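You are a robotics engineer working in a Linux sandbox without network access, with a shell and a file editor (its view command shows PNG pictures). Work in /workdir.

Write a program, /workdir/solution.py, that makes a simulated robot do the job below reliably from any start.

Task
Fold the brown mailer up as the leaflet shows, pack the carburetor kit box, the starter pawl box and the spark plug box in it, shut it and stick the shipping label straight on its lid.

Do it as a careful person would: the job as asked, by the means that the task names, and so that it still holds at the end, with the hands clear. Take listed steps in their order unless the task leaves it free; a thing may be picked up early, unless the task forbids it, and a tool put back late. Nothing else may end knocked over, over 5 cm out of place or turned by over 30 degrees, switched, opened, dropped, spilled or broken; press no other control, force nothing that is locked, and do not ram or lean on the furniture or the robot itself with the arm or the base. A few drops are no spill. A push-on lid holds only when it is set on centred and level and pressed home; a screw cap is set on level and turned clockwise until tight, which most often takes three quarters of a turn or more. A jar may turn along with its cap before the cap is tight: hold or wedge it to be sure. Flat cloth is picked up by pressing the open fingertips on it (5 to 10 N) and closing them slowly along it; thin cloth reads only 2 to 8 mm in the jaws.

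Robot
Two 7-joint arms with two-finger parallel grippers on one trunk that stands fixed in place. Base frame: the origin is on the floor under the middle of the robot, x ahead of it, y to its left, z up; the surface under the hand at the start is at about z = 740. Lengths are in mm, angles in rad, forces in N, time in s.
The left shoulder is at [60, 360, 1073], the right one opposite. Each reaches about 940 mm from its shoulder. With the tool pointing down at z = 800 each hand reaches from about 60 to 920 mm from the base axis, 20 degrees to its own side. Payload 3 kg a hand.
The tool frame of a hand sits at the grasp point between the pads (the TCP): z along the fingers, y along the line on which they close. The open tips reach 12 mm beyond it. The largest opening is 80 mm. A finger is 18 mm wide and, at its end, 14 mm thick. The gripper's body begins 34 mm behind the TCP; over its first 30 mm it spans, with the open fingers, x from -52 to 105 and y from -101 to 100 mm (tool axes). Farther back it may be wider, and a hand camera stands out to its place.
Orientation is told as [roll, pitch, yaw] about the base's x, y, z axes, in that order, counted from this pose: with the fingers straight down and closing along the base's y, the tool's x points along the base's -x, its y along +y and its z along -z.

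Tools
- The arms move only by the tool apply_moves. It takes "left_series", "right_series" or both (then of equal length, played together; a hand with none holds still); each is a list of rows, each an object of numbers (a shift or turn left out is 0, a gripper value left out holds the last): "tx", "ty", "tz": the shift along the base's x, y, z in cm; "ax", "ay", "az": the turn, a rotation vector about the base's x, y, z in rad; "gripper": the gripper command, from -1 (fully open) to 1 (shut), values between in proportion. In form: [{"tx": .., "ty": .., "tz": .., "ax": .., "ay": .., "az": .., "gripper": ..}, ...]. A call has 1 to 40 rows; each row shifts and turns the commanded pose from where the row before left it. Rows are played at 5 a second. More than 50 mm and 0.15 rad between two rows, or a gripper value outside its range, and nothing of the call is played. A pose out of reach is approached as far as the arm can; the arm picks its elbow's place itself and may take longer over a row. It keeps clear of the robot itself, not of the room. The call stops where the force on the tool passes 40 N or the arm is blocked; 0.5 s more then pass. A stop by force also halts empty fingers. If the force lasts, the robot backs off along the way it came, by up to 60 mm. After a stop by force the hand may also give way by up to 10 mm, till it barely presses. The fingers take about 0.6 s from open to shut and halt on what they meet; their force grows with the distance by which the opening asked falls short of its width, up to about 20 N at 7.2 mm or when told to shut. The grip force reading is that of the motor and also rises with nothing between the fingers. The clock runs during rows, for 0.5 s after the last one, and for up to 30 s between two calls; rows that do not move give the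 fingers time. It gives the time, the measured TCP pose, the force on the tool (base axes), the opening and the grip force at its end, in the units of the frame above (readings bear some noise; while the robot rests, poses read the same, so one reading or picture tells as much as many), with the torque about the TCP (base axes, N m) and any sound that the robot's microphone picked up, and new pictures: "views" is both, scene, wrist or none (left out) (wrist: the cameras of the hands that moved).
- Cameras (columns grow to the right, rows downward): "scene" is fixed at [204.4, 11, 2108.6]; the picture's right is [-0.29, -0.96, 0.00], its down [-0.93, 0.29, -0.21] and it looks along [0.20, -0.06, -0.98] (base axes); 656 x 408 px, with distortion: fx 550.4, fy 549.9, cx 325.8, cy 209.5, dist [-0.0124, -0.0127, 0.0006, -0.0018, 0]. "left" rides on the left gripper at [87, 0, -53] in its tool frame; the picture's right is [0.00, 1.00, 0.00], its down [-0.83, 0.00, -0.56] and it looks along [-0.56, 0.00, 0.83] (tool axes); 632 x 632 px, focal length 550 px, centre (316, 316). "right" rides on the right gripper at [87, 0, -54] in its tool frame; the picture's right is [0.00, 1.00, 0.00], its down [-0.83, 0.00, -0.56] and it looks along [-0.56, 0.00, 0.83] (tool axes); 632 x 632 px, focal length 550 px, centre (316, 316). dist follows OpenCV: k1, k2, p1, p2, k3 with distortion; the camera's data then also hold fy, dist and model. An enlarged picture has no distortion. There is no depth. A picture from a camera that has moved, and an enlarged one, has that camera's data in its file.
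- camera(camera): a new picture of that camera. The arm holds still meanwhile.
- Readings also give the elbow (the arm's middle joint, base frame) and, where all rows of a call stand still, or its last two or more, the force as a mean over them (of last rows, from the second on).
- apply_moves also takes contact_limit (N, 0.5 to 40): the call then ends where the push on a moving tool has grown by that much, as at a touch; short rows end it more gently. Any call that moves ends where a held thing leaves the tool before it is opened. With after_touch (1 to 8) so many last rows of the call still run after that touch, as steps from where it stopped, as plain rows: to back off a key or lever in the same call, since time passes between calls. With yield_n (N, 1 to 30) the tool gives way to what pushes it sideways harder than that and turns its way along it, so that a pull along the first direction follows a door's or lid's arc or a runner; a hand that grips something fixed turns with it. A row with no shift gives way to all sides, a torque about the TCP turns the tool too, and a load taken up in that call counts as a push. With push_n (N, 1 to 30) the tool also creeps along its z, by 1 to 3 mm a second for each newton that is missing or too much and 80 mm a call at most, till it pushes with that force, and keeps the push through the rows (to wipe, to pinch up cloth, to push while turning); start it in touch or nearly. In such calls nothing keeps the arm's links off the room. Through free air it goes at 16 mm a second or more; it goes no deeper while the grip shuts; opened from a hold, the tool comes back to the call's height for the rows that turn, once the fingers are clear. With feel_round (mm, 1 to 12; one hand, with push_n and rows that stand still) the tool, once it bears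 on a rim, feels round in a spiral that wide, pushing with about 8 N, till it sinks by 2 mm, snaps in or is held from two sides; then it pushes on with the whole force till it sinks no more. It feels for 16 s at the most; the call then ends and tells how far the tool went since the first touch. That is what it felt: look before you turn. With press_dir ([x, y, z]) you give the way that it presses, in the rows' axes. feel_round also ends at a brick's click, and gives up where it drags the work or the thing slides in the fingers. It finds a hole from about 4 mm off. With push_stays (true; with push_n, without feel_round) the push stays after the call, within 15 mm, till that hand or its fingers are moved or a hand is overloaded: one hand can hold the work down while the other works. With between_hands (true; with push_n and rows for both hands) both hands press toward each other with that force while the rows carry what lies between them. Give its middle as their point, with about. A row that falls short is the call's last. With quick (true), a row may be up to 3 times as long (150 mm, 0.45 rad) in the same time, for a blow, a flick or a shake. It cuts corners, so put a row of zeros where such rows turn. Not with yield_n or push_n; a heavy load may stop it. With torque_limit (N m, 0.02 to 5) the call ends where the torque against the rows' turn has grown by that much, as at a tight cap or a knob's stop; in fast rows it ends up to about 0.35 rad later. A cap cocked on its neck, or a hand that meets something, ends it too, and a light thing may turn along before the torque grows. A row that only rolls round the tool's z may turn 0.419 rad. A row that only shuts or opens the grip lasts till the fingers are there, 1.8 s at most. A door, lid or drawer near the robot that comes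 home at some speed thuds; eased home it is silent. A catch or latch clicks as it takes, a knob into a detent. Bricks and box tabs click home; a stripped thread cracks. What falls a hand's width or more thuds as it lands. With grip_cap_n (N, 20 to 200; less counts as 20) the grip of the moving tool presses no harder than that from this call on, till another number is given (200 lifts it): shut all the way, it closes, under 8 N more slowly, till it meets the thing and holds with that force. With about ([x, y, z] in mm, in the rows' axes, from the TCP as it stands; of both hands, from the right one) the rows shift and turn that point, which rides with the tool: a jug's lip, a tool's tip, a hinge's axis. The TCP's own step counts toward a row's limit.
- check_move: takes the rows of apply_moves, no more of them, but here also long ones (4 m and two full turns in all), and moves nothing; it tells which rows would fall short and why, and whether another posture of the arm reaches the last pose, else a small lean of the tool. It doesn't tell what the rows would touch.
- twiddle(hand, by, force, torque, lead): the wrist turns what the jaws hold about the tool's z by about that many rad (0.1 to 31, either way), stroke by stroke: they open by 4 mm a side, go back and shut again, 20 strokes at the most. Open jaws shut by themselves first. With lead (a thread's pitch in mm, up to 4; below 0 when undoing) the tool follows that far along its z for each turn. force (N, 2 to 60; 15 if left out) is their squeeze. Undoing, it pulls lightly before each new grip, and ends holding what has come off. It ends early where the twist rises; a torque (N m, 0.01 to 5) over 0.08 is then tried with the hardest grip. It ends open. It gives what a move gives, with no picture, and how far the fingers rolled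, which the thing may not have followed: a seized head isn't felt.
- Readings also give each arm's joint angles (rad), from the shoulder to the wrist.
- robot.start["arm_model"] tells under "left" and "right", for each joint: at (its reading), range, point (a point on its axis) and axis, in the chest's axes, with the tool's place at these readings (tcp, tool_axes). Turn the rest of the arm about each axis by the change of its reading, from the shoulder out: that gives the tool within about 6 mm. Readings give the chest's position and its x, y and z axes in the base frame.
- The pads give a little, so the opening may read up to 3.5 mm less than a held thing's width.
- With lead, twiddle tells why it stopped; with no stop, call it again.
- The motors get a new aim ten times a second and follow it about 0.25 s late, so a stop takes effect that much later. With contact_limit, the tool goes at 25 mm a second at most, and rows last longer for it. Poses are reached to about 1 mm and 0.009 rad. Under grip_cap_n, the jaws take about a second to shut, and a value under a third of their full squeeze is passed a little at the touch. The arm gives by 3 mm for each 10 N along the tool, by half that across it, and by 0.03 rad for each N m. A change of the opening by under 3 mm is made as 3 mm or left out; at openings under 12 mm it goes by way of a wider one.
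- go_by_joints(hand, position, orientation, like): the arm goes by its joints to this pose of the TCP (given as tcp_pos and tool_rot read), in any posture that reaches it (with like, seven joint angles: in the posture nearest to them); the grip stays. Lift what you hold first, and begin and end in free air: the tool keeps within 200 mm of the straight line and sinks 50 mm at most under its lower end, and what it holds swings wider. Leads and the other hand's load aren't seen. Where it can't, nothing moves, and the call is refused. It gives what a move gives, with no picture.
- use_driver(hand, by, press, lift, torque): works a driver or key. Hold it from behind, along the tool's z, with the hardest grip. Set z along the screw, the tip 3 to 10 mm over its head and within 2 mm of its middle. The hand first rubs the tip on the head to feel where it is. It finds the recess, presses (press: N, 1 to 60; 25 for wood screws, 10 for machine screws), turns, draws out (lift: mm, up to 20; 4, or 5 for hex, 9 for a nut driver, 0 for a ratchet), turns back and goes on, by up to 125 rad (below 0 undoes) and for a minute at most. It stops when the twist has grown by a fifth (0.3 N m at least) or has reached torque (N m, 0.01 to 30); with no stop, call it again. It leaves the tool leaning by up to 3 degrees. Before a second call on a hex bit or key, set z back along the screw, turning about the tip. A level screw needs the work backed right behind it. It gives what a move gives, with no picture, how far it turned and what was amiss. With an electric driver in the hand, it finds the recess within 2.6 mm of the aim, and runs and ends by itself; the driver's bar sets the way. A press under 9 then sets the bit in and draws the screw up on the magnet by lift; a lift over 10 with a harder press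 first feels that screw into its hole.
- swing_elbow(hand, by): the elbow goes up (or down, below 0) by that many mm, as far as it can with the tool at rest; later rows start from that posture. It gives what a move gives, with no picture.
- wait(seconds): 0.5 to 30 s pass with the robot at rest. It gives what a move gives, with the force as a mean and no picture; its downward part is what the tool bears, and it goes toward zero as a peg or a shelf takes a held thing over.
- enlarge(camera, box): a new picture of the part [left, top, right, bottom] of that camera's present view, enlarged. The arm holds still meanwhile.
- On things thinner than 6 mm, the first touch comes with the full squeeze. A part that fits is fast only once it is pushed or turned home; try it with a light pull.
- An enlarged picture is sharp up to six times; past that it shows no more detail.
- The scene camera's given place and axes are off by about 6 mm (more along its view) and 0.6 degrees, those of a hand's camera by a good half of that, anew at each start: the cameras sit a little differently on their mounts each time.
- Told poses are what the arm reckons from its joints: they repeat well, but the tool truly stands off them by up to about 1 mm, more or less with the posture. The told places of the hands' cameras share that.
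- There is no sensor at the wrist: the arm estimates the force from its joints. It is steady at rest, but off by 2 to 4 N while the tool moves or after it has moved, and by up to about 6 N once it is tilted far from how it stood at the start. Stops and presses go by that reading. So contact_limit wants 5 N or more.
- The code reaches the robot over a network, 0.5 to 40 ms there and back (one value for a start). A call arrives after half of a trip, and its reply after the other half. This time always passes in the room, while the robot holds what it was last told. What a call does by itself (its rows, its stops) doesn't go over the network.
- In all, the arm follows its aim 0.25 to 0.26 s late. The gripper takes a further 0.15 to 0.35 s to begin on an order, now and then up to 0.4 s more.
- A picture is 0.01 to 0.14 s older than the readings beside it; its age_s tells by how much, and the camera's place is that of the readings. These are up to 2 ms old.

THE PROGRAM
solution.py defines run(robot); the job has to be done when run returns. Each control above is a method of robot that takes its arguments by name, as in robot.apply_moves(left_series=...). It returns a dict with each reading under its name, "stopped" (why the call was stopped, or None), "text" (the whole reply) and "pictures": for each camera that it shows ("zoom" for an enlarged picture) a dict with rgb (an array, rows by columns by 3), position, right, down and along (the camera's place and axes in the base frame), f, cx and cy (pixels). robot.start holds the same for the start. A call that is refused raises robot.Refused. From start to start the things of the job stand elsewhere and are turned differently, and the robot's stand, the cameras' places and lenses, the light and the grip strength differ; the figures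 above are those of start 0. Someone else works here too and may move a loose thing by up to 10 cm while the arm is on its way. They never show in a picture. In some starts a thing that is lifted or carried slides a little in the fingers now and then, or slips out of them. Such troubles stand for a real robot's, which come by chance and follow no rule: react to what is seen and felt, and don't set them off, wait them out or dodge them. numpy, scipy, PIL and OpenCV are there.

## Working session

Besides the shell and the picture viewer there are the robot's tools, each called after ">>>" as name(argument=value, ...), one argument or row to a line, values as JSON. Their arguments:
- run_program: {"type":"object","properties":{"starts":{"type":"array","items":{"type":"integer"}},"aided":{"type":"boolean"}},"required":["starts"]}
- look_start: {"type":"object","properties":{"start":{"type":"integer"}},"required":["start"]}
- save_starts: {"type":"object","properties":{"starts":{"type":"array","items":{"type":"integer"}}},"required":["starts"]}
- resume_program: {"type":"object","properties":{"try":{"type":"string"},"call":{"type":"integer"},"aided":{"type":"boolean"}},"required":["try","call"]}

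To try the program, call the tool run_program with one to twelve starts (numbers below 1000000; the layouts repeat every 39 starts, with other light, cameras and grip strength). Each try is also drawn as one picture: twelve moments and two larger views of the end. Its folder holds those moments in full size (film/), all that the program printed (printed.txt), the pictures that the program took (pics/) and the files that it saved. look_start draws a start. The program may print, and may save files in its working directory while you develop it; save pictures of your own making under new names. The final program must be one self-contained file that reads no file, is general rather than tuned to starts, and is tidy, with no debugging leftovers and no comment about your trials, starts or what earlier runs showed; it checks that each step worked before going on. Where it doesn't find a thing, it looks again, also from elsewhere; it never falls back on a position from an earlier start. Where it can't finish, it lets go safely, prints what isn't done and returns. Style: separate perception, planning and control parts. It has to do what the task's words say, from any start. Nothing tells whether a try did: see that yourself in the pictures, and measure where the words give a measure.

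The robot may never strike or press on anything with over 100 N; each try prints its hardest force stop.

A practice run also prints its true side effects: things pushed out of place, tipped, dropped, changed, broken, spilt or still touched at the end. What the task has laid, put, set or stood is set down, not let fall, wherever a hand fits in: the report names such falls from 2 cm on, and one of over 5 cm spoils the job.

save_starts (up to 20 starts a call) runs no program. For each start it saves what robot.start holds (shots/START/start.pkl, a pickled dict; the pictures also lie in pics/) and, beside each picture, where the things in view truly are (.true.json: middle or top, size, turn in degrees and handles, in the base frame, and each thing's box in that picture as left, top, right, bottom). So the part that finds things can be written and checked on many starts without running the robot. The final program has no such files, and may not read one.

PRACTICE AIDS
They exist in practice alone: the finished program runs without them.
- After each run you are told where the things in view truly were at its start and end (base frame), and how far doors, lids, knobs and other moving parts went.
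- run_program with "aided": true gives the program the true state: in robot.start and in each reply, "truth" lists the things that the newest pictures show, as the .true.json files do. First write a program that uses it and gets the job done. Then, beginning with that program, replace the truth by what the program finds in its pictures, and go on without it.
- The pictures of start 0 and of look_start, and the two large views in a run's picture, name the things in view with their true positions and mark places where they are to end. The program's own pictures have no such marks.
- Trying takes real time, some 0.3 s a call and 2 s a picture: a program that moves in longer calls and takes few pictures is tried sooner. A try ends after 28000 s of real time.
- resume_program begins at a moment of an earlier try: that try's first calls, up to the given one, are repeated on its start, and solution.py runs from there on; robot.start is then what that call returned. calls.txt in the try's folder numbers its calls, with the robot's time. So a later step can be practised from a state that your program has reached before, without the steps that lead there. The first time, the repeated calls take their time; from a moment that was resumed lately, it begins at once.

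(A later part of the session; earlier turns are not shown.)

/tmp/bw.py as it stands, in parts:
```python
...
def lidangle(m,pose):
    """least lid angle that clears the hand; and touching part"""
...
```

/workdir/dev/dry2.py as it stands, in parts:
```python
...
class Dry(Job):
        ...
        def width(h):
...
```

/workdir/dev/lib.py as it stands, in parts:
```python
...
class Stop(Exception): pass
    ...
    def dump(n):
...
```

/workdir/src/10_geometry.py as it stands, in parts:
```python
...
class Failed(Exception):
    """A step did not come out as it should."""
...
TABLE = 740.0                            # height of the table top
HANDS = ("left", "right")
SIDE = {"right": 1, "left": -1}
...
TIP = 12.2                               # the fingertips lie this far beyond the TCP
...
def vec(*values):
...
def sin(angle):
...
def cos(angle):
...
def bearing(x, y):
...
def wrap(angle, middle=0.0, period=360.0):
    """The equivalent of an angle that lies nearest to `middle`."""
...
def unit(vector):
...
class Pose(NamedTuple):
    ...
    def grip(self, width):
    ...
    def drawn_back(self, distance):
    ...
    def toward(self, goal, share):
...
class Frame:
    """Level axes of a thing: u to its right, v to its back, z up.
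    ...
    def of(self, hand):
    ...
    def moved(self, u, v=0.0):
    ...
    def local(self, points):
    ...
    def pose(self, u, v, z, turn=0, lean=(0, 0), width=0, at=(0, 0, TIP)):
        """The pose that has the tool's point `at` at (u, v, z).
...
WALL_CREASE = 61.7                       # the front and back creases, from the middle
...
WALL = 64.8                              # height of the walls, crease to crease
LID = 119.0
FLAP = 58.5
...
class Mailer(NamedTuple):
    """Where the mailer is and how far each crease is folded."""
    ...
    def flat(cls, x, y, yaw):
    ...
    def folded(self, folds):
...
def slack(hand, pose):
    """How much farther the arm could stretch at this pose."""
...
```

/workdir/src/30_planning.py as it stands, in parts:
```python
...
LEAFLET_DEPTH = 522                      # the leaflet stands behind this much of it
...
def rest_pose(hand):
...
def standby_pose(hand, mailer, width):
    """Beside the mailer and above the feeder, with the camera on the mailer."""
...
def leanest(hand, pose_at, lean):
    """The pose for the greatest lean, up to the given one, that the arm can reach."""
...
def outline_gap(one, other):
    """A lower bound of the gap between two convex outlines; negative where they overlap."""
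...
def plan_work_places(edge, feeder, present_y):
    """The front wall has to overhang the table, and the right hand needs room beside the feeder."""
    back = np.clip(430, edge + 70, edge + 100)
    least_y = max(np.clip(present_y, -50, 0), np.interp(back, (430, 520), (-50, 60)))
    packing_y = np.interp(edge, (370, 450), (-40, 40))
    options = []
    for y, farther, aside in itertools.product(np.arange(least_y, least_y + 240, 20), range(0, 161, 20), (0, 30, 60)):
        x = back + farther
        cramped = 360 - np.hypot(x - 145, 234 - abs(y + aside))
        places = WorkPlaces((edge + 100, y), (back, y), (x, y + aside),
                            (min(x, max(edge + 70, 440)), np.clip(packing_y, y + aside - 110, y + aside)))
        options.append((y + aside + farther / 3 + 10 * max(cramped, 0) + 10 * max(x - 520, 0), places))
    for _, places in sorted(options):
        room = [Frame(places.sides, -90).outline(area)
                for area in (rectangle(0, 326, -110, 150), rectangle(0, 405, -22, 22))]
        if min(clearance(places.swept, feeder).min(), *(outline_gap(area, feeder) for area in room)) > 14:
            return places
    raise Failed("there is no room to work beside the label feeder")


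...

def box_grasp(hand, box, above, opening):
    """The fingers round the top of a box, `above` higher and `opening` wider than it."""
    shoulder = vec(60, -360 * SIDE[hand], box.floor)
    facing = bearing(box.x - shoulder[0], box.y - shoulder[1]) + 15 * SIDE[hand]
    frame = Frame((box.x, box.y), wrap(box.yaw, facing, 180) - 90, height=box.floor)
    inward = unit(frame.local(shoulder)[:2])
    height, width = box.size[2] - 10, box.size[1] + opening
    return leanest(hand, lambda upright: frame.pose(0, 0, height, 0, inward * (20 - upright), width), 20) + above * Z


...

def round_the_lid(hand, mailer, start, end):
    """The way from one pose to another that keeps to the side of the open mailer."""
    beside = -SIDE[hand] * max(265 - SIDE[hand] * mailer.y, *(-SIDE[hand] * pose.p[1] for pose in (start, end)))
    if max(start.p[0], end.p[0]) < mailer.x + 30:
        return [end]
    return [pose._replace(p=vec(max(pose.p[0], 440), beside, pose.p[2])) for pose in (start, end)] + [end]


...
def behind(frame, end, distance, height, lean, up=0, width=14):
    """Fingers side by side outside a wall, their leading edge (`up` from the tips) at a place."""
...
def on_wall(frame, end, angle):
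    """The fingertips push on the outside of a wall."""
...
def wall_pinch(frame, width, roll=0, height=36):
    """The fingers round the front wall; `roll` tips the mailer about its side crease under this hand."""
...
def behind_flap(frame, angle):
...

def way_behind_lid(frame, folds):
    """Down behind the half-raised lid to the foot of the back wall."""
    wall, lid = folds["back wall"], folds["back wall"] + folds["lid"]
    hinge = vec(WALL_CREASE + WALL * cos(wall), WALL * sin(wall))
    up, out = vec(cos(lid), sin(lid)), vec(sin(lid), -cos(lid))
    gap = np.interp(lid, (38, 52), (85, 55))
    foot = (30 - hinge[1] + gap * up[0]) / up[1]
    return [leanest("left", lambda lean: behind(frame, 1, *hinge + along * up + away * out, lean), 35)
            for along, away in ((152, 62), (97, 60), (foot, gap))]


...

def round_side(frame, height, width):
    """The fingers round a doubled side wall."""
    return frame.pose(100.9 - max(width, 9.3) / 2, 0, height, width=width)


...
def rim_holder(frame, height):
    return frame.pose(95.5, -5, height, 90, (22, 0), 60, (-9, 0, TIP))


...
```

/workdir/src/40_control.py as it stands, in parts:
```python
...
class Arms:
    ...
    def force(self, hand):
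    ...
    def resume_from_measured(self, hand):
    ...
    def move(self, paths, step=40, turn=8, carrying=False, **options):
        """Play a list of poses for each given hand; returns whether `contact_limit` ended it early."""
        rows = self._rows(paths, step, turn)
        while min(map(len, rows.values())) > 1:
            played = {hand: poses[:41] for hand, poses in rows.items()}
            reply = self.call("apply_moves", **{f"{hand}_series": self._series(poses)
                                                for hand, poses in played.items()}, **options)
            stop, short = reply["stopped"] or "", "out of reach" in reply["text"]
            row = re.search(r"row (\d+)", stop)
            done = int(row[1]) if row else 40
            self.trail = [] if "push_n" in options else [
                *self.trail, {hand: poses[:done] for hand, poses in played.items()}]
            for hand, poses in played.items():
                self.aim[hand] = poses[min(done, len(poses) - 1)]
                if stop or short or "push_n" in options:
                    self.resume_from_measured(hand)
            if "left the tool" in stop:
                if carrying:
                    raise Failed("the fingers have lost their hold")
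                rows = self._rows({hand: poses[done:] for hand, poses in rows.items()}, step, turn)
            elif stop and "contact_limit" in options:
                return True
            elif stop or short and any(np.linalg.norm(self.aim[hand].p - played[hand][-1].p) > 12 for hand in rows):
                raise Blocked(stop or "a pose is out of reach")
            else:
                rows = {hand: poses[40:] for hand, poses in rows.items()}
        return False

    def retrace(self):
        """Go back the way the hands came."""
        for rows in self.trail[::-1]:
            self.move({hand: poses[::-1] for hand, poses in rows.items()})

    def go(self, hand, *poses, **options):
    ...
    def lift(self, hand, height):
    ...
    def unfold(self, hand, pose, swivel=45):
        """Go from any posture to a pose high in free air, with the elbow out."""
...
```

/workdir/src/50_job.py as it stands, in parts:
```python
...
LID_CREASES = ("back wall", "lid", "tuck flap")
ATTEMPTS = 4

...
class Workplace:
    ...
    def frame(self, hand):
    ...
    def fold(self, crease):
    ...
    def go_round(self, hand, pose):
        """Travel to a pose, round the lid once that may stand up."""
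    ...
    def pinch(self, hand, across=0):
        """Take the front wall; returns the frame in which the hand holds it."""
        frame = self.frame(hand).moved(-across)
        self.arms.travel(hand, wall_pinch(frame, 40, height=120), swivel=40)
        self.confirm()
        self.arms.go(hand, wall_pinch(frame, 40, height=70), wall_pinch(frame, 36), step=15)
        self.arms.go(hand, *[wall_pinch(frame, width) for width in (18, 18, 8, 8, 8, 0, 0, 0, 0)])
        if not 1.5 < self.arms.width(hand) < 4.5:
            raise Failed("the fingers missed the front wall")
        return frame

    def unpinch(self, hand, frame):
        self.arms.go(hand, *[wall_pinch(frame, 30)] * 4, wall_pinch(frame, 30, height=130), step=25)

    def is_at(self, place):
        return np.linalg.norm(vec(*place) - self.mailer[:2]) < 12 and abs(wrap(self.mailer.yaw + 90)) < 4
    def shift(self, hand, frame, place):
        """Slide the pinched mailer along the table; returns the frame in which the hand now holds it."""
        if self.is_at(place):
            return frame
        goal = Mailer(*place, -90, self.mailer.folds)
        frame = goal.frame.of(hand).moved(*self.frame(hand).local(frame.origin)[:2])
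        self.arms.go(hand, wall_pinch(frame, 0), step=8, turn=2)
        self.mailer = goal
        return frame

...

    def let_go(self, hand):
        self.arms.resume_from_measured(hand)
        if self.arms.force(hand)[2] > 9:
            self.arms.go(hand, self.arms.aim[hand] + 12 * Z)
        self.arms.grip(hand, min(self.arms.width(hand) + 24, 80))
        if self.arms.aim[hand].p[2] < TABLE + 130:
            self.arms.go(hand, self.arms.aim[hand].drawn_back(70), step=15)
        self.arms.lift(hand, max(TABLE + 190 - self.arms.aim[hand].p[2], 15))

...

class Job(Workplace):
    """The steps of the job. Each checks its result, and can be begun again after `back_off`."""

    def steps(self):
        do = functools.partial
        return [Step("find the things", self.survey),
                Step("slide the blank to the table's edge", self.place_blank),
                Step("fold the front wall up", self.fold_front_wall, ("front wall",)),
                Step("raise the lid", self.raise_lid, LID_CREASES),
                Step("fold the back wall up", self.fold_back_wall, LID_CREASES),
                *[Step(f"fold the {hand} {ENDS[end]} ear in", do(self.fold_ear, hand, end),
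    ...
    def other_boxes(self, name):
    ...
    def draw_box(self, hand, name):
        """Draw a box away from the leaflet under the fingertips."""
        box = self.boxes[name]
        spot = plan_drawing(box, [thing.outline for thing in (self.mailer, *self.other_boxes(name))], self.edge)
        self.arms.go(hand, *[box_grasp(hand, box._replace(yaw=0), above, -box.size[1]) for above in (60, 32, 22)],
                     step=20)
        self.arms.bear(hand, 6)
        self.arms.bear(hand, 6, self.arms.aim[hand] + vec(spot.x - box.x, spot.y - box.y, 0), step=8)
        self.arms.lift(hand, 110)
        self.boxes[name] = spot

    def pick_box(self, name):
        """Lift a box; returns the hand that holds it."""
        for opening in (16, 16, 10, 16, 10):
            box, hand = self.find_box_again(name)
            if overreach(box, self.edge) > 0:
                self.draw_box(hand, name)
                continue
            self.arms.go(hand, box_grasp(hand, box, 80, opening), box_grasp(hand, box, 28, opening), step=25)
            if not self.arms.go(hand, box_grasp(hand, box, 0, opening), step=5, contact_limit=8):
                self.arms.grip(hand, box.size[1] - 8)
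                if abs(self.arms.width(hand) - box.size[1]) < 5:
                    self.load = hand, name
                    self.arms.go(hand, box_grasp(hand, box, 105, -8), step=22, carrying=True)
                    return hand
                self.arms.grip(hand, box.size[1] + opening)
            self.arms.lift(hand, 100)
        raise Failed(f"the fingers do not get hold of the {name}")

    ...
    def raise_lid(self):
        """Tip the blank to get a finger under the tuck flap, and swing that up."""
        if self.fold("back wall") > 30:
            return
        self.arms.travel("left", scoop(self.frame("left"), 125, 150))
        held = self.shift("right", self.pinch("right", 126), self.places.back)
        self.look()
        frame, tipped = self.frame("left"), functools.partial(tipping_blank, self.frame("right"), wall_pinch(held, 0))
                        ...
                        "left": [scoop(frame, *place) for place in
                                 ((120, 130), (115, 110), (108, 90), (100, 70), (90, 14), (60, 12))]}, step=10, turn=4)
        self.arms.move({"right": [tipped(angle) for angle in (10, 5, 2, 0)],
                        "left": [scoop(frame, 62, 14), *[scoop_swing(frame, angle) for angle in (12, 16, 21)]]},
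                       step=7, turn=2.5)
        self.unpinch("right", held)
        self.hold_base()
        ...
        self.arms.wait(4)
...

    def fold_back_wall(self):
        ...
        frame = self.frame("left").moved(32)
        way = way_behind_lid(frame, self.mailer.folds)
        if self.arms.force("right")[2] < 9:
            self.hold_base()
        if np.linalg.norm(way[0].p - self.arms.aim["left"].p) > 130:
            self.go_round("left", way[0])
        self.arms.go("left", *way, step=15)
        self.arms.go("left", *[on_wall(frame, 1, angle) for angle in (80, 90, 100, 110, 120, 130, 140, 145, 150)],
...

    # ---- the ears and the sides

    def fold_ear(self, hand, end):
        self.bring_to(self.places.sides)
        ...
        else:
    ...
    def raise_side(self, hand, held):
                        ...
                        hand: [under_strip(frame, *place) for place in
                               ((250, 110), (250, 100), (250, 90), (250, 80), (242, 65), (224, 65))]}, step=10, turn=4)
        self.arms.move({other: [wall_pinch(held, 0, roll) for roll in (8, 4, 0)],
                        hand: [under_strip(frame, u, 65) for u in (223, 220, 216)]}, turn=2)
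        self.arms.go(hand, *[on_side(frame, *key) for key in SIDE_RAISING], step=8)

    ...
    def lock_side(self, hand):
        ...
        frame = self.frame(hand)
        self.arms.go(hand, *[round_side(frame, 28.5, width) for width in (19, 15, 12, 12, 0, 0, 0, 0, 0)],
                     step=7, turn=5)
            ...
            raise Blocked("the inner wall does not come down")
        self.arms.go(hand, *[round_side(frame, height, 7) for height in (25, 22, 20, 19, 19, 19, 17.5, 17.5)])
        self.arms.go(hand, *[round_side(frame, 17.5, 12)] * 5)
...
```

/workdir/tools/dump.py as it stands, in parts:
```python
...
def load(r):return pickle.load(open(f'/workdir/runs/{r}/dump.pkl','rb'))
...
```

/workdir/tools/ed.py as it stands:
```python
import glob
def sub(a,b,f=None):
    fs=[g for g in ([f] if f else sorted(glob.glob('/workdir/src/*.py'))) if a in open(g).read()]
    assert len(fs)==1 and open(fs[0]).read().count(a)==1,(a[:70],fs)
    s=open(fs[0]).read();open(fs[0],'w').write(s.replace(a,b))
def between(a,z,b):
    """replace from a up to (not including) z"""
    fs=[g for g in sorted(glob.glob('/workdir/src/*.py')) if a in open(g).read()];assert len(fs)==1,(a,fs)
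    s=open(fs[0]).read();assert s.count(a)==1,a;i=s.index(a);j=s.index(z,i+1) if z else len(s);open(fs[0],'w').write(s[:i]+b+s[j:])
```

```bash
cd /workdir; python3 - <<'E'
import pickle,glob,numpy as np
np.set_printoptions(precision=2,suppress=True,linewidth=250)
for r,a,b in (('070_start32',101,108),('070_start32',137,142),('070_start23',110,117),('070_start27',88,95)):
    D=pickle.load(open('runs/'+r+'/dump.pkl','rb'));print(r)
    for t in D['trace']:
        if a<=t['n']<=b and 'right_tcp_pos' in t:
            print(t['n'],t['call'][:6],t['at'][:1],np.array(t['right_tcp_pos']),np.array(t['right_tool_rot']),'F',np.array(t['right_wrist_force']),'T',np.array(t['right_wrist_torque']),t['right_grip_width'],t['right_grasp_force'],'L',np.array(t['left_tcp_pos']),np.array(t['left_wrist_force']))
E
ls runs/070_start32 runs/070_start32/film; grep -n "" runs/070_start32/calls.txt | sed -n 100,110p | cut -c1-200
```

```text
070_start32
101 apply_ ['pinch:1542'] [340.9  65.5 787.1] [-0.09 -0.29  1.59] F [0.1 0.2 1.2] T [-0.22 -0.07  0.04] 2.9 22.8 L [683.9 111.  924.2] [0.4 0.6 0.1]
105 apply_ ['raise_lid:1804'] [352.3  48.9 862.6] [ 0.05 -0.5   1.53] F [-0.7  2.   0.7] T [-0.19 -0.27 -0.05] 0.0 18.1 L [684.   85.9 853.1] [1.4 0.3 0.9]
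106 apply_ ['raise_lid:1804'] [353.6  46.4 869.6] [ 0.07 -0.51  1.52] F [-0.8  2.6 -0.5] T [-0.19 -0.31  0.06] 0.0 17.7 L [684.1  42.  786.6] [1.6 0.  1.4]
107 apply_ ['raise_lid:1807'] [340.3  63.2 819.3] [-0.06 -0.34  1.58] F [-1.1  1.4  4.2] T [-0.18 -0.35  0.04] 0.0 17.6 L [681.8  47.8 806. ] [-0.1  0.9  0.4]
108 apply_ ['back_off:1617'] [337.2  64.3 818.1] [-0.06 -0.35  1.58] F [-1.8  2.7  5.5] T [-0.25 -0.23  0.14] 0.0 18.0 L [681.6  47.4 808.6] [0.5 1.  1.7]
070_start32
140 apply_ ['raise_lid:1804'] [350.5  47.3 867.8] [ 0.07 -0.51  1.52] F [-1.4  2.   0.8] T [-0.01 -0.18  0.05] 0.0 17.8 L [683.9  80.2 846.5] [0.9 0.4 0.8]
141 apply_ ['raise_lid:1804'] [351.5  46.6 869.9] [ 0.07 -0.51  1.52] F [-0.9  1.7  1.6] T [-0.15 -0.2   0.13] 0.0 18.2 L [682.4  39.3 785.9] [-0.3  0.9  2.5]
142 apply_ ['raise_lid:1807'] [338.1  63.7 818.9] [-0.06 -0.34  1.58] F [0.6 2.4 3.7] T [-0.24  0.07  0.12] 0.0 17.3 L [680.6  45.2 807.7] [0.1 2.  0.6]
070_start23
110 apply_ ['pinch:1542'] [336.7  60.2 787.1] [-0.09 -0.29  1.56] F [ 1.5 -0.8  0.7] T [0.06 0.12 0.04] 2.9 24.1 L [680.4  97.4 924.2] [ 0.4 -2.3 -2.1]
114 apply_ ['raise_lid:1804'] [348.8  40.1 870. ] [ 0.07 -0.52  1.5 ] F [-0.4  1.3  1.8] T [-0.24 -0.06 -0.08] 2.9 23.6 L [677.6  28.8 786. ] [ 0.3 -1.  -1.2]
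115 apply_ ['raise_lid:1807'] [336.9  59.8 788. ] [-0.09 -0.3   1.56] F [ 1.2 -2.4  2.6] T [-0.02  0.09  0.09] 2.9 24.3 L [669.3  36.8 835.9] [ 2.4 -0.7 -1.4]
116 apply_ ['unpinch:1548'] [329.2  59.8 881.4] [-0.09 -0.3   1.56] F [ 1.6 -0.9  0.9] T [0.04 0.16 0.12] 29.9 0.0 L [669.3  36.8 835.5] [ 1.9 -1.4 -1.5]
117 apply_ ['press:1530'] [328.9  60.1 881.8] [-0.09 -0.3   1.56] F [ 1.9 -1.3  0.3] T [0.06 0.19 0.12] 0.0 18.5 L [669.3  36.8 835.6] [ 1.8 -1.3 -1.7]
070_start27
88 apply_ ['pinch:1542'] [338.2  55.3 787. ] [-0.09 -0.29  1.59] F [-1.6 -0.5  0.7] T [-0.07 -0.16  0.07] 2.9 45.2 L [680.8 103.5 924.5] [-0.9 -1.8  2.7]
92 apply_ ['raise_lid:1804'] [351.7  35.7 870.1] [ 0.06 -0.51  1.53] F [-1.8  0.4 -2. ] T [ 0.14 -0.1  -0.07] 2.9 45.3 L [679.8  33.8 786.4] [-0.6 -1.   0.8]
93 apply_ ['raise_lid:1807'] [338.5  55.1 787.9] [-0.09 -0.3   1.59] F [0.3 0.5 0.9] T [0.01 0.03 0.04] 2.9 44.9 L [671.3  42.1 835.7] [-1.6 -3.2  0.6]
94 apply_ ['unpinch:1548'] [330.   55.2 882. ] [-0.09 -0.3   1.59] F [ 0.1  1.3 -0.4] T [0.09 0.01 0.04] 29.8 0.1 L [671.5  42.3 835.5] [-1.1 -2.1  1.1]
95 apply_ ['press:1530'] [330.   55.2 882. ] [-0.09 -0.3   1.59] F [-0.5  1.1 -0.8] T [ 0.12 -0.05  0.02] 0.0 34.8 L [671.3  42.3 835.7] [-1.4 -2.   1.2]
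runs/070_start32:
calls.txt
dump.pkl
film
film.png
log.txt
pics
printed.txt
solution.py
states.pkl

runs/070_start32/film:
00_0s.png
01_13s.png
02_21s.png
03_37s.png
04_49s.png
05_66s.png
06_85s.png
07_104s.png
08_129s.png
09_163s.png
10_192s.png
11_223s.png
100:100 137.0 s apply_moves
101:101 140.3 s apply_moves
102:102 140.3 s enlarge
103:103 140.4 s camera
104:104 140.5 s camera
105:105 143.2 s apply_moves
106:106 146.1 s apply_moves
107:107 149.2 s apply_moves
108:108 150.2 s apply_moves
109:109 151.5 s apply_moves
110:110 153.1 s apply_moves
```

```bash
cd /workdir; grep -n "STOP\|FAILED\|---" runs/070_start23/log.txt | cut -c1-170; python3 tools/tr.py 070_start23 183 200 | cut -c1-200
```

```text
1:#0 0s --- 0 find the things
2:#27 40s --- 1 slide the blank to the table's edge
3:#48 77s ['set_down:1572'] STOP stopped in row 12 (left hand): the force on the tool changed by as much as was asked; the commanded pose now lies on the row's line, as f
8:#77 109s --- 2 fold the front wall up
10:#102 150s --- 3 raise the lid
12:#121 180s ['press:1534'] STOP stopped in row 1 (right hand): the force on the tool passed its limit at 40 N (the readings are from after the stop); the commanded pose 
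13:#121 180s FAILED stopped in row 1 (right hand): the force on the tool passed its limit at 40 N (the readings are from after the stop); the commanded pose is now the me
15:#138 203s --- 3 raise the lid
18:#165 254s --- 4 fold the back wall up
20:#179 296s --- 5 fold the right back ear in
22:#200 332s --- 6 fold the right front ear in
24:#222 370s --- 7 fold the left back ear in
26:#247 412s --- 8 fold the left front ear in
28:#268 451s --- 9 roll the left side in
31:#298 500s FAILED the inner wall does not come down
33:#315 529s --- 9 roll the left side in
38:#361 592s ['roll_side:1917'] STOP stopped in row 3 (left hand): the force on the tool passed its limit at 51 N (the readings are from after the stop); the commanded po
39:#361 592s FAILED stopped in row 3 (left hand): the force on the tool passed its limit at 51 N (the readings are from after the stop); the commanded pose is now the mea
#183 302 go_by_jo press:1530 |l [405.2 190.5 876.8] F[ 1. -2. -1.] w79.8 Lfe=-8
#184 0 enlarge confirm:1491 Lfe=-8
#185 0 camera confirm:1491 Lfe=-8
#186 0 camera confirm:1491 Lfe=-8
#187 304 apply_mo press:1533 |l [405.3 190.5 773.3] F[ 1. -3. -1.] w79.8 Lfe=-8
#188 307 apply_mo press:1534 |l [405.2 190.4 757.1] F[ 1.  1. 10.] w79.8 Lfe=-8
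#189 308 apply_mo press:1534 |l [405.2 190.4 757.1] F[ 1.  1. 13.] w79.8 Lfe=-8
#190 310 apply_mo fold_ear:1853 |r [ 434.  -142.1  785.8] F[ 3. -2.  1.] w79.9 Lfe=-8
#191 316 apply_mo fold_ear:1854 |r [429.1 -15.6 784.6] F[ 1. -2.  1.] w80.0 back=71 Rbe=150 Lfe=-8 front=84 lid=-26
#192 322 wait fold_ear:1855 back=70 Rbe=149 Lfe=-8 front=84 lid=-26
#193 325 apply_mo fold_ear:1856 |r [409.5 -78.5 786.9] F[ 1. -1.  0.] w79.9 Rbe=87 back=70 Lfe=-8 Rfe=-8
#194 326 apply_mo fold_ear:1858 |r [397.7 -82.7 851.8] F[ 2. -2.  1.] w79.9 Rbe=87 Lfe=-8 Rfe=-8 back=70
#195 329 go_by_jo stand_by:1521 |r [ 473.2 -236.2  921. ] F[ 2. -1.  0.] w79.9 Lfe=-8 front=84 Rbe=87 back=70
#196 330 go_by_jo stand_by:1521 |r [ 479.3 -249.4  927.7] F[ 1. -0.  1.] w79.9 Lfe=-8 front=84 back=70
#197 332 apply_mo fold_ear:1861 |l [405.  191.5 883.5] F[ 1. -2. -4.] w79.8 Lfe=-8 Rbe=87
#198 0 enlarge look:1471 Lfe=-8 Rbe=87
#199 0 camera look:1471 Lfe=-8 Rbe=87
#200 0 camera look:1471 Lfe=-8 Rbe=87
```

```bash
cd /workdir; python3 tools/tr.py 070_start23 116 124 | cut -c1-200;  python3 tools/tr.py 070_start23 152 162 | cut -c1-200; python3 tools/tr.py 070_start23 288 300 | cut -c1-220; python3 tools/tr.py 070_start27 268 280 | cut -c1-220
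```

```text
#116 171 apply_mo unpinch:1548 |r [329.2  59.8 881.4] F[ 2. -1.  1.] w29.9 front=84 Lfe=-8
#117 172 apply_mo press:1530 |r [328.9  60.1 881.8] F[ 2. -1.  0.] w0.0 front=84 Lfe=-8
#118 175 go_by_jo press:1530 |r [368.3  22.6 877.1] F[ 1. -1.  1.] w0.0 front=84 Lfe=-8 Rfe=-8
#119 176 apply_mo press:1533 |r [367.5  22.3 773.7] F[ 1. -0.  2.] w0.0 front=84 Lfe=-8 Rfe=-8
#120 179 apply_mo press:1534 |r [368.6  21.7 756.8] F[ 1. -9. 24.] w0.0 front=84 Lfe=-8 lid=10 back=13 Rfe=-8
#121 180 apply_mo press:1534 |r [368.3  22.1 759. ] F[ 1. -0.  4.] w2.9 front=84 Lfe=-8 lid=6 back=8 Rfe=-8 STOP stopped in row 1 (right hand): the force on the tool passed its limit at 40 N (the read
#122 181 apply_mo let_go:1599 |l [669.2  36.7 835.5] F[ 3. -2. -3.] w80.0 front=84 Lfe=-8 lid=6 back=8 Rfe=-8
#123 183 apply_mo let_go:1601 |l [669.5  85.9 885.2] F[ 1. -1.  0.] w80.0 front=84 Lfe=-8 Rfe=-8
#124 184 apply_mo let_go:1602 |l [670.   85.6 930.8] F[ 1. -1. -1.] w80.0 front=84 Lfe=-8 Rfe=-8
#152 223 apply_mo raise_lid:1804 |l [676.8  22.4 786.3] F[ 1. -1. -2.] w80.0 |r [347.6  40.8 870. ] F[ 2. -1. -0.] w2.9 front=84 Lfe=-8
#153 227 apply_mo raise_lid:1807 |l [667.7  31.1 835.7] F[ 2. -2. -2.] w80.0 |r [335.4  60.7 787.7] F[ 1. -2.  2.] w2.9 front=96 Lfe=-8
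#154 229 apply_mo unpinch:1548 |r [328.   61.3 881.7] F[ 2. -1.  1.] w29.9 front=84 Lfe=-8
#155 230 apply_mo press:1530 |r [327.9  61.2 881.5] F[ 2. -1.  1.] w0.0 front=84 Lfe=-8
#156 233 go_by_jo press:1530 |r [366.3  21.9 876.5] F[ 0. -1.  1.] w0.0 front=84 Lfe=-8 Rfe=-8
#157 235 apply_mo press:1533 |r [366.2  22.9 773. ] F[ 1. -1.  3.] w0.0 front=84 Lfe=-8 Rfe=-8
#158 238 apply_mo press:1534 |r [367.6  22.8 756.7] F[ 2. -5. 23.] w0.0 front=84 Lfe=-8 lid=10 back=13 Rfe=-8
#159 239 apply_mo press:1534 |r [367.6  22.8 756.6] F[ 1. -1. 25.] w0.0 front=84 Lfe=-8 lid=10 back=13 Rfe=-8
#160 245 apply_mo raise_lid:1812 |l [473.   21.2 954.9] F[ 2. -0. -1.] w80.0 front=84 lid=9 back=86 Lfe=-8 Rfe=-8
#161 250 wait raise_lid:1813 front=84 lid=9 back=87 Lfe=-8 Rfe=-8
#162 254 apply_mo raise_lid:1814 |l [644.2  20.1 873.4] F[ 1. -2.  0.] w14.0 front=84 Lfe=-8 back=42 Rfe=-8
#288 481 go_by_jo square_back_wall:1880 |r [ 435.5 -145.8  856.3] F[ 3. -2.  1.] w80.0 Rbe=87 Louter=40 Rfe=89 Lbe=88 Lfe=89
#289 482 apply_mo square_back_wall:1881 |r [ 435.5 -145.8  829.4] F[ 1. -3.  2.] w80.0 Rbe=87 Rfe=89 Louter=40 Lbe=88 Lfe=89
#290 484 apply_mo square_back_wall:1882 |r [ 435.4 -145.1  819.7] F[-2. -2. 12.] w79.9 Rbe=89 Rfe=89 Louter=40 Lbe=88 Lfe=89
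#291 487 apply_mo square_back_wall:1884 |r [ 412.5 -143.1  812.3] F[-2. -2. 12.] w79.8 Rbe=90 Rfe=89 Louter=40 Lbe=88 Lfe=89
#292 0 enlarge look:1471 Rbe=90 Rfe=89 Louter=40 Lbe=88 Lfe=89
#293 0 camera look:1471 Rbe=90 Rfe=89 Louter=40 Lbe=88 Lfe=89
#294 0 camera look:1471 Rbe=90 Rfe=89 Louter=40 Lbe=88 Lfe=89
#295 493 apply_mo roll_side:1913 |l [402.8  83.8 820. ] F[ 2. -1.  0.] w52.6 Ltop=65 Linner=12 Louter=90 Lfe=90 Lbe=90 Rbe=90 Rfe=89
#296 495 apply_mo roll_side:1916 |r [ 423.5 -146.1  901.6] F[ 1. -1.  0.] w80.0 Ltop=66 Linner=10 Louter=90 Lbe=90 Lfe=90 back=83 front=85 Rbe=87 lid=-26
#297 498 apply_mo roll_side:1917 |l [403.6  89.1 781.6] F[ 0. -3.  1.] w23.8 Linner=72 Louter=90 Ltop=88 Lbe=90 Lfe=90 back=84 front=85 Rbe=87 lid=-26
#298 500 apply_mo lock_side:1891 |l [403.5  95.7 782.4] F[ 0. -2.  3.] w15.0 Linner=97 Louter=90 Ltop=74 Lbe=90 Lfe=90 back=84 front=85 Rbe=87 Rfe=89
#299 502 apply_mo back_off:1617 |l [402.8  88.8 781.4] F[ 1. -2. -2.] w25.6 Linner=91 Louter=89 Ltop=68 Lbe=89 Lfe=89 back=83 front=84 Rbe=87 Rfe=89
#300 506 apply_mo back_off:1617 |l [402.9  83.2 819. ] F[ 1. -1. -3.] w53.8 Linner=60 Ltop=46 Louter=63 Lbe=85 Lfe=89 Rbe=87 front=84 back=78 Rfe=89
#268 454 apply_mo unpinch:1548 |l [333.6  68.9 881.8] F[-0. -2.  0.] w29.8 Ltop=81 Lfe=90 Rtop=86 front=89 Linner=98 Louter=90 Router=90 Rinner=94 Rfe=90
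#269 458 go_by_jo stand_by:1521 |r [ 480.9 -252.5  927.2] F[-2.  1.  1.] w30.6 Ltop=81 Lfe=90 front=89 Linner=98 Louter=90 Lbe=90 lid=-26 back=89
#270 459 go_by_jo stand_by:1521 |l [431.1 189.6 912.2] F[ 0. -2.  0.] w29.8 Ltop=81 Louter=90 Lbe=90 Linner=98 Lfe=90 lid=-26 Rtop=86
#271 460 go_by_jo stand_by:1521 |l [480.6 250.3 927.1] F[ 0. -1. -0.] w29.8 Ltop=81 Rtop=86 Lbe=90 Rbe=90 Louter=90 Router=90 Linner=98
#272 0 enlarge look:1471 Ltop=81 Rtop=86 Lbe=90 Rbe=90 Louter=90 Router=90 Linner=98
#273 0 camera look:1471 Ltop=81 Rtop=86 Lbe=90 Rbe=90 Louter=90 Router=90 Linner=98
#274 0 camera look:1471 Ltop=81 Rtop=86 Lbe=90 Rbe=90 Louter=90 Router=90 Linner=98
#275 461 apply_mo pinch:1539 |r [ 480.9 -252.3  926.9] F[-1.  1.  2.] w40.6 Ltop=81 Rtop=86 Lbe=90 Rbe=90 Louter=90 Router=90 Linner=98
#276 463 go_by_jo pinch:1539 |r [ 366.2 -114.8  885.4] F[-1.  2.  0.] w40.6 Rtop=86 Rfe=90 Router=90 Rinner=94 Rbe=90 front=89 lid=-26 back=89
#277 464 go_by_jo pinch:1539 |r [329.2 -69.9 871.8] F[-1.  1.  1.] w40.6 Rtop=86 Rfe=90 front=89 Rinner=94 Router=90 Rbe=90 lid=-26 back=89
#278 0 enlarge confirm:1491 Rtop=86 Rfe=90 front=89 Rinner=94 Router=90 Rbe=90 lid=-26 back=89
#279 0 camera confirm:1491 Rtop=86 Rfe=90 front=89 Rinner=94 Router=90 Rbe=90 lid=-26 back=89
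#280 0 camera confirm:1491 Rtop=86 Rfe=90 front=89 Rinner=94 Router=90 Rbe=90 lid=-26 back=89
```

```bash
cd /workdir; grep -h -B1 -- "--- 4 fold the back" runs/070_start*/log.txt | grep true | cut -c1-120
cat > /tmp/bw2.py <<'E'
exec(open('/tmp/bw.py').read().split("if __name__=='__main__':\n  for")[0])
def way(frame, folds):
    wall, lid = folds["back wall"], folds["back wall"] + folds["lid"]
    edge = WALL_CREASE + WALL * cos(wall) + (LID + FLAP) * cos(lid)
    return [leanest("left", lambda lean: behind(frame.moved(aside), 1, edge + beyond, height, lean), most)
            for aside, beyond, height, most in ((10, 12, 128, 22), (84, 12, 115, 22), (84, 12, 32, 22), (20, 8, 30, 22), (0, -32, 30, 35))]
for x,y,a0 in((406,0,42),(460,0,42),(460,0,37),(460,0,48),(498,40,42)):
    m=Mailer.flat(x,y,-91).folded({'back wall':a0});F=m.frame.of('left').moved(32)
    W=[behind_flap(F,46),behind_flap(F,37),*way(F,m.folds),on_wall(F,1,80)]
    print(x,y,a0)
    for a,b in zip(W,W[1:]):
        L=[]
        for s in np.linspace(0,1,9)[1:]:
            p=a.toward(b,s);an,h=lidangle(m,p);L.append(f"{an:.0f}{'' if h[0]=='free' else ':'+h[0]}{'('+str(h[1])+h[2]+')' if h[0]=='free' else ''}")
        print('  ',b.p.round(),round(np.hypot(*b.lean)),round(slack('left',b)),*L)
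E
python3 /tmp/bw2.py
```

```text
#137 204s true 353.3 -11.7 -90.0 front=83 back=42 Rfe=-6 Lfe=-6
#135 205s true 473.7 5.7 -91.1 front=83 back=42 Rfe=-7 Lfe=-7
#155 240s true 449.0 11.3 -89.5 front=83 back=42 Rfe=-7 Lfe=-7
#120 174s true 403.3 -12.0 -91.1 front=83 back=42 Rfe=-7 Lfe=-7
#157 248s true 404.4 180.0 -93.4 front=83 back=42 Rfe=-6 Lfe=-6
#165 254s true 396.0 2.0 -92.9 front=84 back=42 Rfe=-8 Lfe=-8
#124 197s true 427.7 93.0 -91.7 front=83 back=42 Rfe=-4 Lfe=-4
#132 200s true 471.3 2.7 -91.1 front=83 back=42 Rfe=-4 Lfe=-4
#152 236s true 451.0 10.0 -82.0 front=83 back=42 Rfe=-4 Lfe=-4
#105 157s true 401.7 -0.3 -90.5 front=84 back=42 Rfe=-7 Lfe=-7
#128 185s true 472.7 6.3 -91.1 front=83 back=42 Rfe=-6 Lfe=-6
#148 222s true 454.0 23.7 -83.1 front=83 back=42 Rfe=-6 Lfe=-6
#137 200s true 471.7 21.3 -91.1 front=83 back=42 Rfe=-6 Lfe=-6
#157 235s true 458.0 46.0 -88.9 front=83 back=42 Rfe=-6 Lfe=-6
406 0 42
   [652.  28. 873.] 33 15 47:u+ 46:u- 45:u+ 44:u+ 43:u+ 42(2u+) 42(6u+) 42(10u+)
   [673.  37. 876.] 22 38 42(11u+) 42(13u+) 42(14u+) 42(16body) 42(17body) 42(19body) 42(21body) 42(22body)
   [675. 111. 863.] 22 65 42(21body) 42(21body) 42(20body) 42(20body) 42(19body) 42(19body) 42(19body) 42(19body)
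   [675. 111. 780.] 22 62 42(22body) 42(22blk) 42(19blk) 42(20blk) 42(22blk) 42(25blk) 42(28blk) 42(30l7)
   [670.  47. 778.] 22 42 42(27l7) 42(25blk) 42(25blk) 42(24blk) 42(24blk) 42(24blk) 42(24blk) 42(24blk)
   [631.  28. 775.] 35 23 42(22blk) 42(21blk) 42(20blk) 42(19blk) 42(17blk) 42(16blk) 42(15blk) 42(14blk)
   [494.  30. 800.] 40 131 42(1blk) 46:blk 50:blk 55:blk 62:blk 69:blk 76:blk 84:blk
460 0 42
   [704.  28. 876.] 19 17 48:u- 48:u- 47:u+ 46:u- 45:u+ 44:u+ 43:u+ 42(1u+)
   [726.  37. 877.] 15 15 42(3u+) 42(5u+) 42(8u+) 42(10u+) 42(12u+) 42(15body) 42(16body) 42(18body)
   [729. 111. 863.] 22 14 42(17body) 42(17body) 42(17body) 42(17body) 42(17body) 42(18body) 42(18body) 42(19body)
   [729. 111. 780.] 21 15 42(22body) 42(22blk) 42(19blk) 42(19blk) 42(21blk) 42(24blk) 42(27blk) 42(28l7)
   [723.  47. 779.] 16 15 42(24l7) 42(22l7) 42(20l7) 42(19l7) 42(17l7) 42(15l7) 42(13l7) 42(11l7)
   [683.  28. 777.] 24 15 42(9l7) 42(6l7) 42(4l7) 42(1l7) 43:l7 44:l7 44:l7 45:l7
   [548.  30. 800.] 40 83 48:l7 50:l7 54:blk 58:blk 64:blk 70:blk 77:blk 84:blk
460 0 37
   [704.  28. 876.] 19 17 37(12f+) 37(8f+) 37(4f+) 46:u- 45:u+ 44:u+ 43:u+ 42:u+
   [739.  37. 878.] 11 17 41:u+ 40:u+ 38:f+ 38:f- 37(3f+) 37(7f+) 37(11f+) 37(15f+)
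   [742. 111. 864.] 18 17 37(16f+) 37(17f+) 37(17u+) 37(18u+) 37(18u+) 37(19u+) 37(23body) 37(22body)
   [741. 111. 781.] 17 17 37(16body) 37(17body) 37(20body) 37(18blk) 37(17blk) 37(18blk) 37(20blk) 37(21l7)
   [735.  47. 780.] 12 18 37(15blk) 37(8blk) 37(6blk) 37(6blk) 37(5blk) 37(4blk) 37(4blk) 37(3blk)
   [696.  28. 778.] 20 17 37(1blk) 38:blk 40:l7 41:l7 42:l7 43:l7 43:l7 44:l7
   [548.  30. 800.] 40 83 47:l7 50:l7 53:l7 57:blk 63:blk 69:blk 77:blk 84:blk
460 0 48
   [704.  28. 876.] 19 17 48(1u-) 48(4u-) 48(7u-) 48(6body) 48(6body) 48(7body) 48(10body) 48(10blk)
   [709.  38. 877.] 19 16 48(10blk) 48(10blk) 48(10blk) 48(11blk) 48(11blk) 48(11blk) 48(11blk) 48(12blk)
   [711. 112. 863.] 22 31 48(10blk) 48(9blk) 48(8blk) 48(6blk) 48(9blk) 48(12blk) 48(18blk) 48(24blk)
   [711. 112. 780.] 22 28 48(20blk) 48(18blk) 48(20blk) 48(23blk) 48(25blk) 48(28blk) 48(32l7) 48(36l7)
   [705.  48. 778.] 20 17 48(33l7) 48(32l7) 48(31l7) 48(30l7) 48(29l7) 48(28l7) 48(27l7) 48(26l7)
   [666.  28. 777.] 28 16 48(24l7) 48(22l7) 48(20l7) 48(18l7) 48(16l7) 48(14l7) 48(12l7) 48(10l7)
   [548.  30. 800.] 40 83 49:l7 52:blk 55:blk 60:blk 66:blk 72:blk 78:blk 84:blk
498 40 42
   [741.  68. 877.] 14 16 49:u- 48:u+ 48:u+ 47:u+ 46:u- 45:u- 44:u- 43:u+
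   [763.  77. 879.] 9 17 43:u+ 42(2u+) 42(4u+) 42(7u+) 42(9u+) 42(12u+) 42(13body) 42(14body)
   [766. 151. 864.] 15 16 42(14body) 42(13body) 42(12body) 42(12body) 42(12body) 42(12body) 42(13body) 42(13body)
   [765. 151. 782.] 14 17 42(16body) 42(18body) 42(17blk) 42(17blk) 42(17blk) 42(18blk) 42(14l7) 42(13l7)
   [760.  87. 780.] 10 17 42(10l7) 42(7l7) 42(6l7) 42(4l7) 42(3l7) 42(1l7) 43:l7 43:l7
   [721.  68. 779.] 19 14 44:l7 45:l7 45:l7 46:l7 46:l7 47:l7 47:l7 48:l7
   [586.  70. 800.] 40 66 50:l7 53:l7 55:l7 59:blk 65:blk 71:blk 77:blk 84:blk
```

```bash
cd /workdir; python3 - <<'E'
import sys;sys.path.insert(0,'tools')
from ed import *
between('def way_behind_lid(','\n\n# ---- the ears','''def way_behind_lid(frame, wall):
    """Down beside the tuck flap of the half-raised lid, and under it toward the back wall."""
    edge = WALL_CREASE + (WALL + LID + FLAP) * cos(wall)
    stops = ((10, 12, 128, 22), (84, 12, 115, 22), (84, 12, 32, 22), (20, 8, 30, 22), (0, -32, 30, 35))
    return [leanest("left", functools.partial(behind, frame.moved(aside), 1, edge + beyond, height), lean)
            for aside, beyond, height, lean in stops]
''')
sub('way = way_behind_lid(frame, self.mailer.folds)','way = way_behind_lid(frame, self.fold("back wall"))')
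sub('''        if np.linalg.norm(way[0].p - self.arms.aim["left"].p) > 130:
            self.go_round("left", way[0])
''','''        if np.linalg.norm(way[0].p - self.arms.aim["left"].p) > 70:
            del way[0]
            self.go_round("left", way[0] + 50 * Z)
''')
sub('back = np.clip(430, edge + 70, edge + 100)','back = np.clip(430, edge + 60, edge + 100)')
# lock
sub('''def round_side(frame, height, width):''','''def squeezing(frame, height, width):
    """The hand leans inward, so that the closing finger lifts the inner wall's tabs over the base."""
    return frame.pose(107, 0, height, 0, (-14, 0), width, (0, -width / 2, TIP))


def round_side(frame, height, width):''')
between('''        self.arms.go(hand, *[round_side(frame, 28.5, width) for width in (19''','''        self.arms.go(hand, *[round_side(frame, height, 7)''','''        for height in (33, 29, 37):
            self.arms.go(hand, *[squeezing(frame, height, width) for width in (31, 31, 26, 22, 18, 14, 14, 14, 14)],
                         step=7, turn=5)
            self.arms.go(hand, frame.pose(98, 0, 28.5, width=14), *[round_side(frame, 28.5, 0)] * 5, turn=5)
            if 7 < self.arms.width(hand) < 11.5:
                break
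            self.arms.grip(hand, 24)
        else:
            raise Failed("the inner wall does not come down")
''')
sub('return frame.pose(95.5, -5, height, 90, (22, 0), 60, (-9, 0, TIP))','return frame.pose(96, -25, height, 90, (38, 0), 40, (-9, 0, TIP))')
# slips
sub('''self.arms.go(hand, wall_pinch(frame, 0), step=8, turn=2)
        self.mailer = goal''','''self.arms.go(hand, wall_pinch(frame, 0), step=8, turn=2, carrying=True)
        self.arms.forget_trail()
        self.mailer = goal''')
sub('''            raise Failed("the fingers missed the front wall")
''','''            raise Failed("the fingers missed the front wall")
        self.arms.forget_trail()
''')
sub('''wall_pinch(frame, 30, height=130), step=25)
''','''wall_pinch(frame, 30, height=130), step=25)
        self.arms.forget_trail()
''')
sub('''    def retrace(self):''','''    def forget_trail(self):
        self.trail = []

    def retrace(self):''')
sub('''        self.resume_from_measured(hand)
        self.trail = []
''','''        self.resume_from_measured(hand)
        self.forget_trail()
''')
sub('''(90, 14), (60, 12))]}, step=10, turn=4)''','''(90, 14), (60, 12))]},
                       step=10, turn=4, carrying=True)''')
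sub('''                       step=7, turn=2.5)''','''                       step=7, turn=2.5, carrying=True)''')
sub('''(242, 65), (224, 65))]}, step=10, turn=4)''','''(242, 65), (224, 65))]},
                       step=10, turn=4, carrying=True)''')
sub('''for u in (223, 220, 216)]}, turn=2)''','''for u in (223, 220, 216)]}, turn=2, carrying=True)''')
between('    def let_go(self, hand):','\n\nclass Job(','''    def relieve(self, hand):
        self.arms.resume_from_measured(hand)
        if self.arms.force(hand)[2] > 9:
            self.arms.go(hand, self.arms.aim[hand] + 12 * Z)

    def let_go(self, hand):
        self.arms.grip(hand, min(self.arms.width(hand) + 24, 80))
        if self.arms.aim[hand].p[2] < TABLE + 130:
            self.arms.go(hand, self.arms.aim[hand].drawn_back(70), step=15)

    def withdraw(self, hand):
        if self.arms.width(hand) < 15:
            raise Failed(f"the {hand} hand does not open")
        self.arms.lift(hand, max(TABLE + 190 - self.arms.aim[hand].p[2], 15))
        if self.mailer:
            self.go_round(hand, standby_pose(hand, self.mailer, self.arms.aim[hand].width))
        else:
            self.arms.unfold(hand, rest_pose(hand))

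    def back_off(self, blocked):
        """Get both hands clear of the work, as far as each part of that can be done."""
        outer_first = sorted(HANDS, key=lambda hand: self.arms.aim[hand].p[1] * SIDE[hand])
        actions = [self.put_back] if self.load else [self.arms.retrace] if blocked else []
        actions += [functools.partial(action, hand) for hand in outer_first for action in (self.relieve, self.let_go)]
        for action in actions + [functools.partial(self.withdraw, hand) for hand in outer_first]:
            try:
                action()
            except Failed as failure:
                print(f"Backing off: {failure}")
''')
sub('ATTEMPTS = 4','ATTEMPTS = 5')
# boxes
between('def box_grasp(','def round_the_lid(','''def box_grasp(hand, box, above, opening, lean=None):
    """The fingers round the top of a box, `above` higher and `opening` wider than it.

    Unless `lean` is given, the hand leans toward its shoulder no more than the arm's reach asks for.
    """
    if lean is None:
        return leanest(hand, lambda upright: box_grasp(hand, box, above, opening, 20 - upright), 20)
    shoulder = vec(60, -360 * SIDE[hand], box.floor)
    facing = bearing(box.x - shoulder[0], box.y - shoulder[1]) + 15 * SIDE[hand]
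    frame = Frame((box.x, box.y), wrap(box.yaw, facing, 180) - 90, height=box.floor)
    inward = unit(frame.local(shoulder)[:2])
    return frame.pose(0, 0, box.size[2] - 10 + above, 0, inward * lean, box.size[1] + opening)


def overreach(hand, box, edge):
    """How much nearer a box must be for the upright hand to get round it, clear of the leaflet."""
    return max(box.x + 102 * abs(sin(box.yaw)) + 20 * abs(cos(box.yaw)) - edge - LEAFLET_DEPTH,
               4 - slack(hand, box_grasp(hand, box, 0, 0, lean=0)))


def plan_drawing(hand, box, outlines, edge):
    """Where to draw a box so that the hand gets round it."""
    nearer = overreach(hand, box, edge) + 20
    spots = [box._replace(x=box.x - nearer, y=box.y + nearer * aside) for aside in (0, 0.6, -0.6, 1.3, -1.3)]
    return max(spots, key=lambda spot: min(30, *(outline_gap(spot.outline, outline) for outline in outlines))
               - 10 * max(overreach(hand, spot, edge), 0))


def box_lookout(hand, box, edge):
    return box_grasp(hand, box._replace(yaw=0) if overreach(hand, box, edge) > 0 else box, 125, 16)


''')
sub('''spot = plan_drawing(box, [thing.outline for thing in (self.mailer, *self.other_boxes(name))], self.edge)''','''spot = plan_drawing(hand, box, [thing.outline for thing in (self.mailer, *self.other_boxes(name))], self.edge)''')
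sub('if overreach(box, self.edge) > 0:','if overreach(hand, box, self.edge) > 0:')
sub('"""Draw a box away from the leaflet under the fingertips."""','"""Draw a box nearer under the fingertips."""')
E
(OMP_NUM_THREADS=1 timeout 560 python3 dev/dry2.py all > /tmp/dry.txt 2>&1; cat /tmp/dry.txt | cut -c1-260)
```

```text
0.T | l j2neg -39@23,-38@30(x26) ; r j2neg -21@10,-21@36(x12)
1.set_down:149<set_on_table:159 | l f-/box 6@36,9@5 ; l f+/box 1@31
1.pick_box:317<park_box:334 | l j7 8@11 ; l j4 4@28,8@31
1.pick_box:318<park_box:334 | l j7 3@11,7@19(x4)
1.stroke:265<place_blank:255T | l body/hand 14@25
1.go_round:100<find_box_again:292T | l j4 3@28,7@31
1.pick_box:322<park_box:334 | l j4 2@28,6@31
1.go_round:100<set_on_table:158T | l j4 8@28
2.fold_front_wall:364 | r cam/hand 15@0,15@1(x39)
2.fold_front_wall:368 | r hand/arm 25@35
3.press:107<hold_base:375 | r j7 0@14,0@28(x12)
4.fold_back_wall:418 | r j7 5@28,8@14(x3)
9.raise_side:453<roll_side:496 | l f+/box 8@24,10@38
9.raise_side:457<roll_side:496 | l f+/box 9@24
11.pick_box:317<pack:339 | l j7 10@16
11.pick_box:318<pack:339 | l j7 4@16
12.draw_box:303<pick_box:315 | l blk/leaflet 0@23,0@25
12.pick_box:318<pack:339 | l body/leaflet 7@37,8@25 ; l j7 4@31
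12.pick_box:317<pack:339 | l j7 9@31
13.pick_box:318<pack:339 | l j7 6@19
16.pinch_flap:522<fold_flap:563 | r reach -3@20
16.hold_rim:554<fold_flap:562T | r j4 6@27,7@33(x3)
16.hold_rim:556<fold_flap:562 | r j4 8@27,9@33
17.stand_by:95<shut_lid:591T | l body/left lid wing 6@10,7@27(x29)
17.shut_lid:590 | r j4 9@27,10@33
18.pick_label:607<stick_label:623 | r j6 5@34
18.pick_label:608<stick_label:623 | r j6 8@34
```

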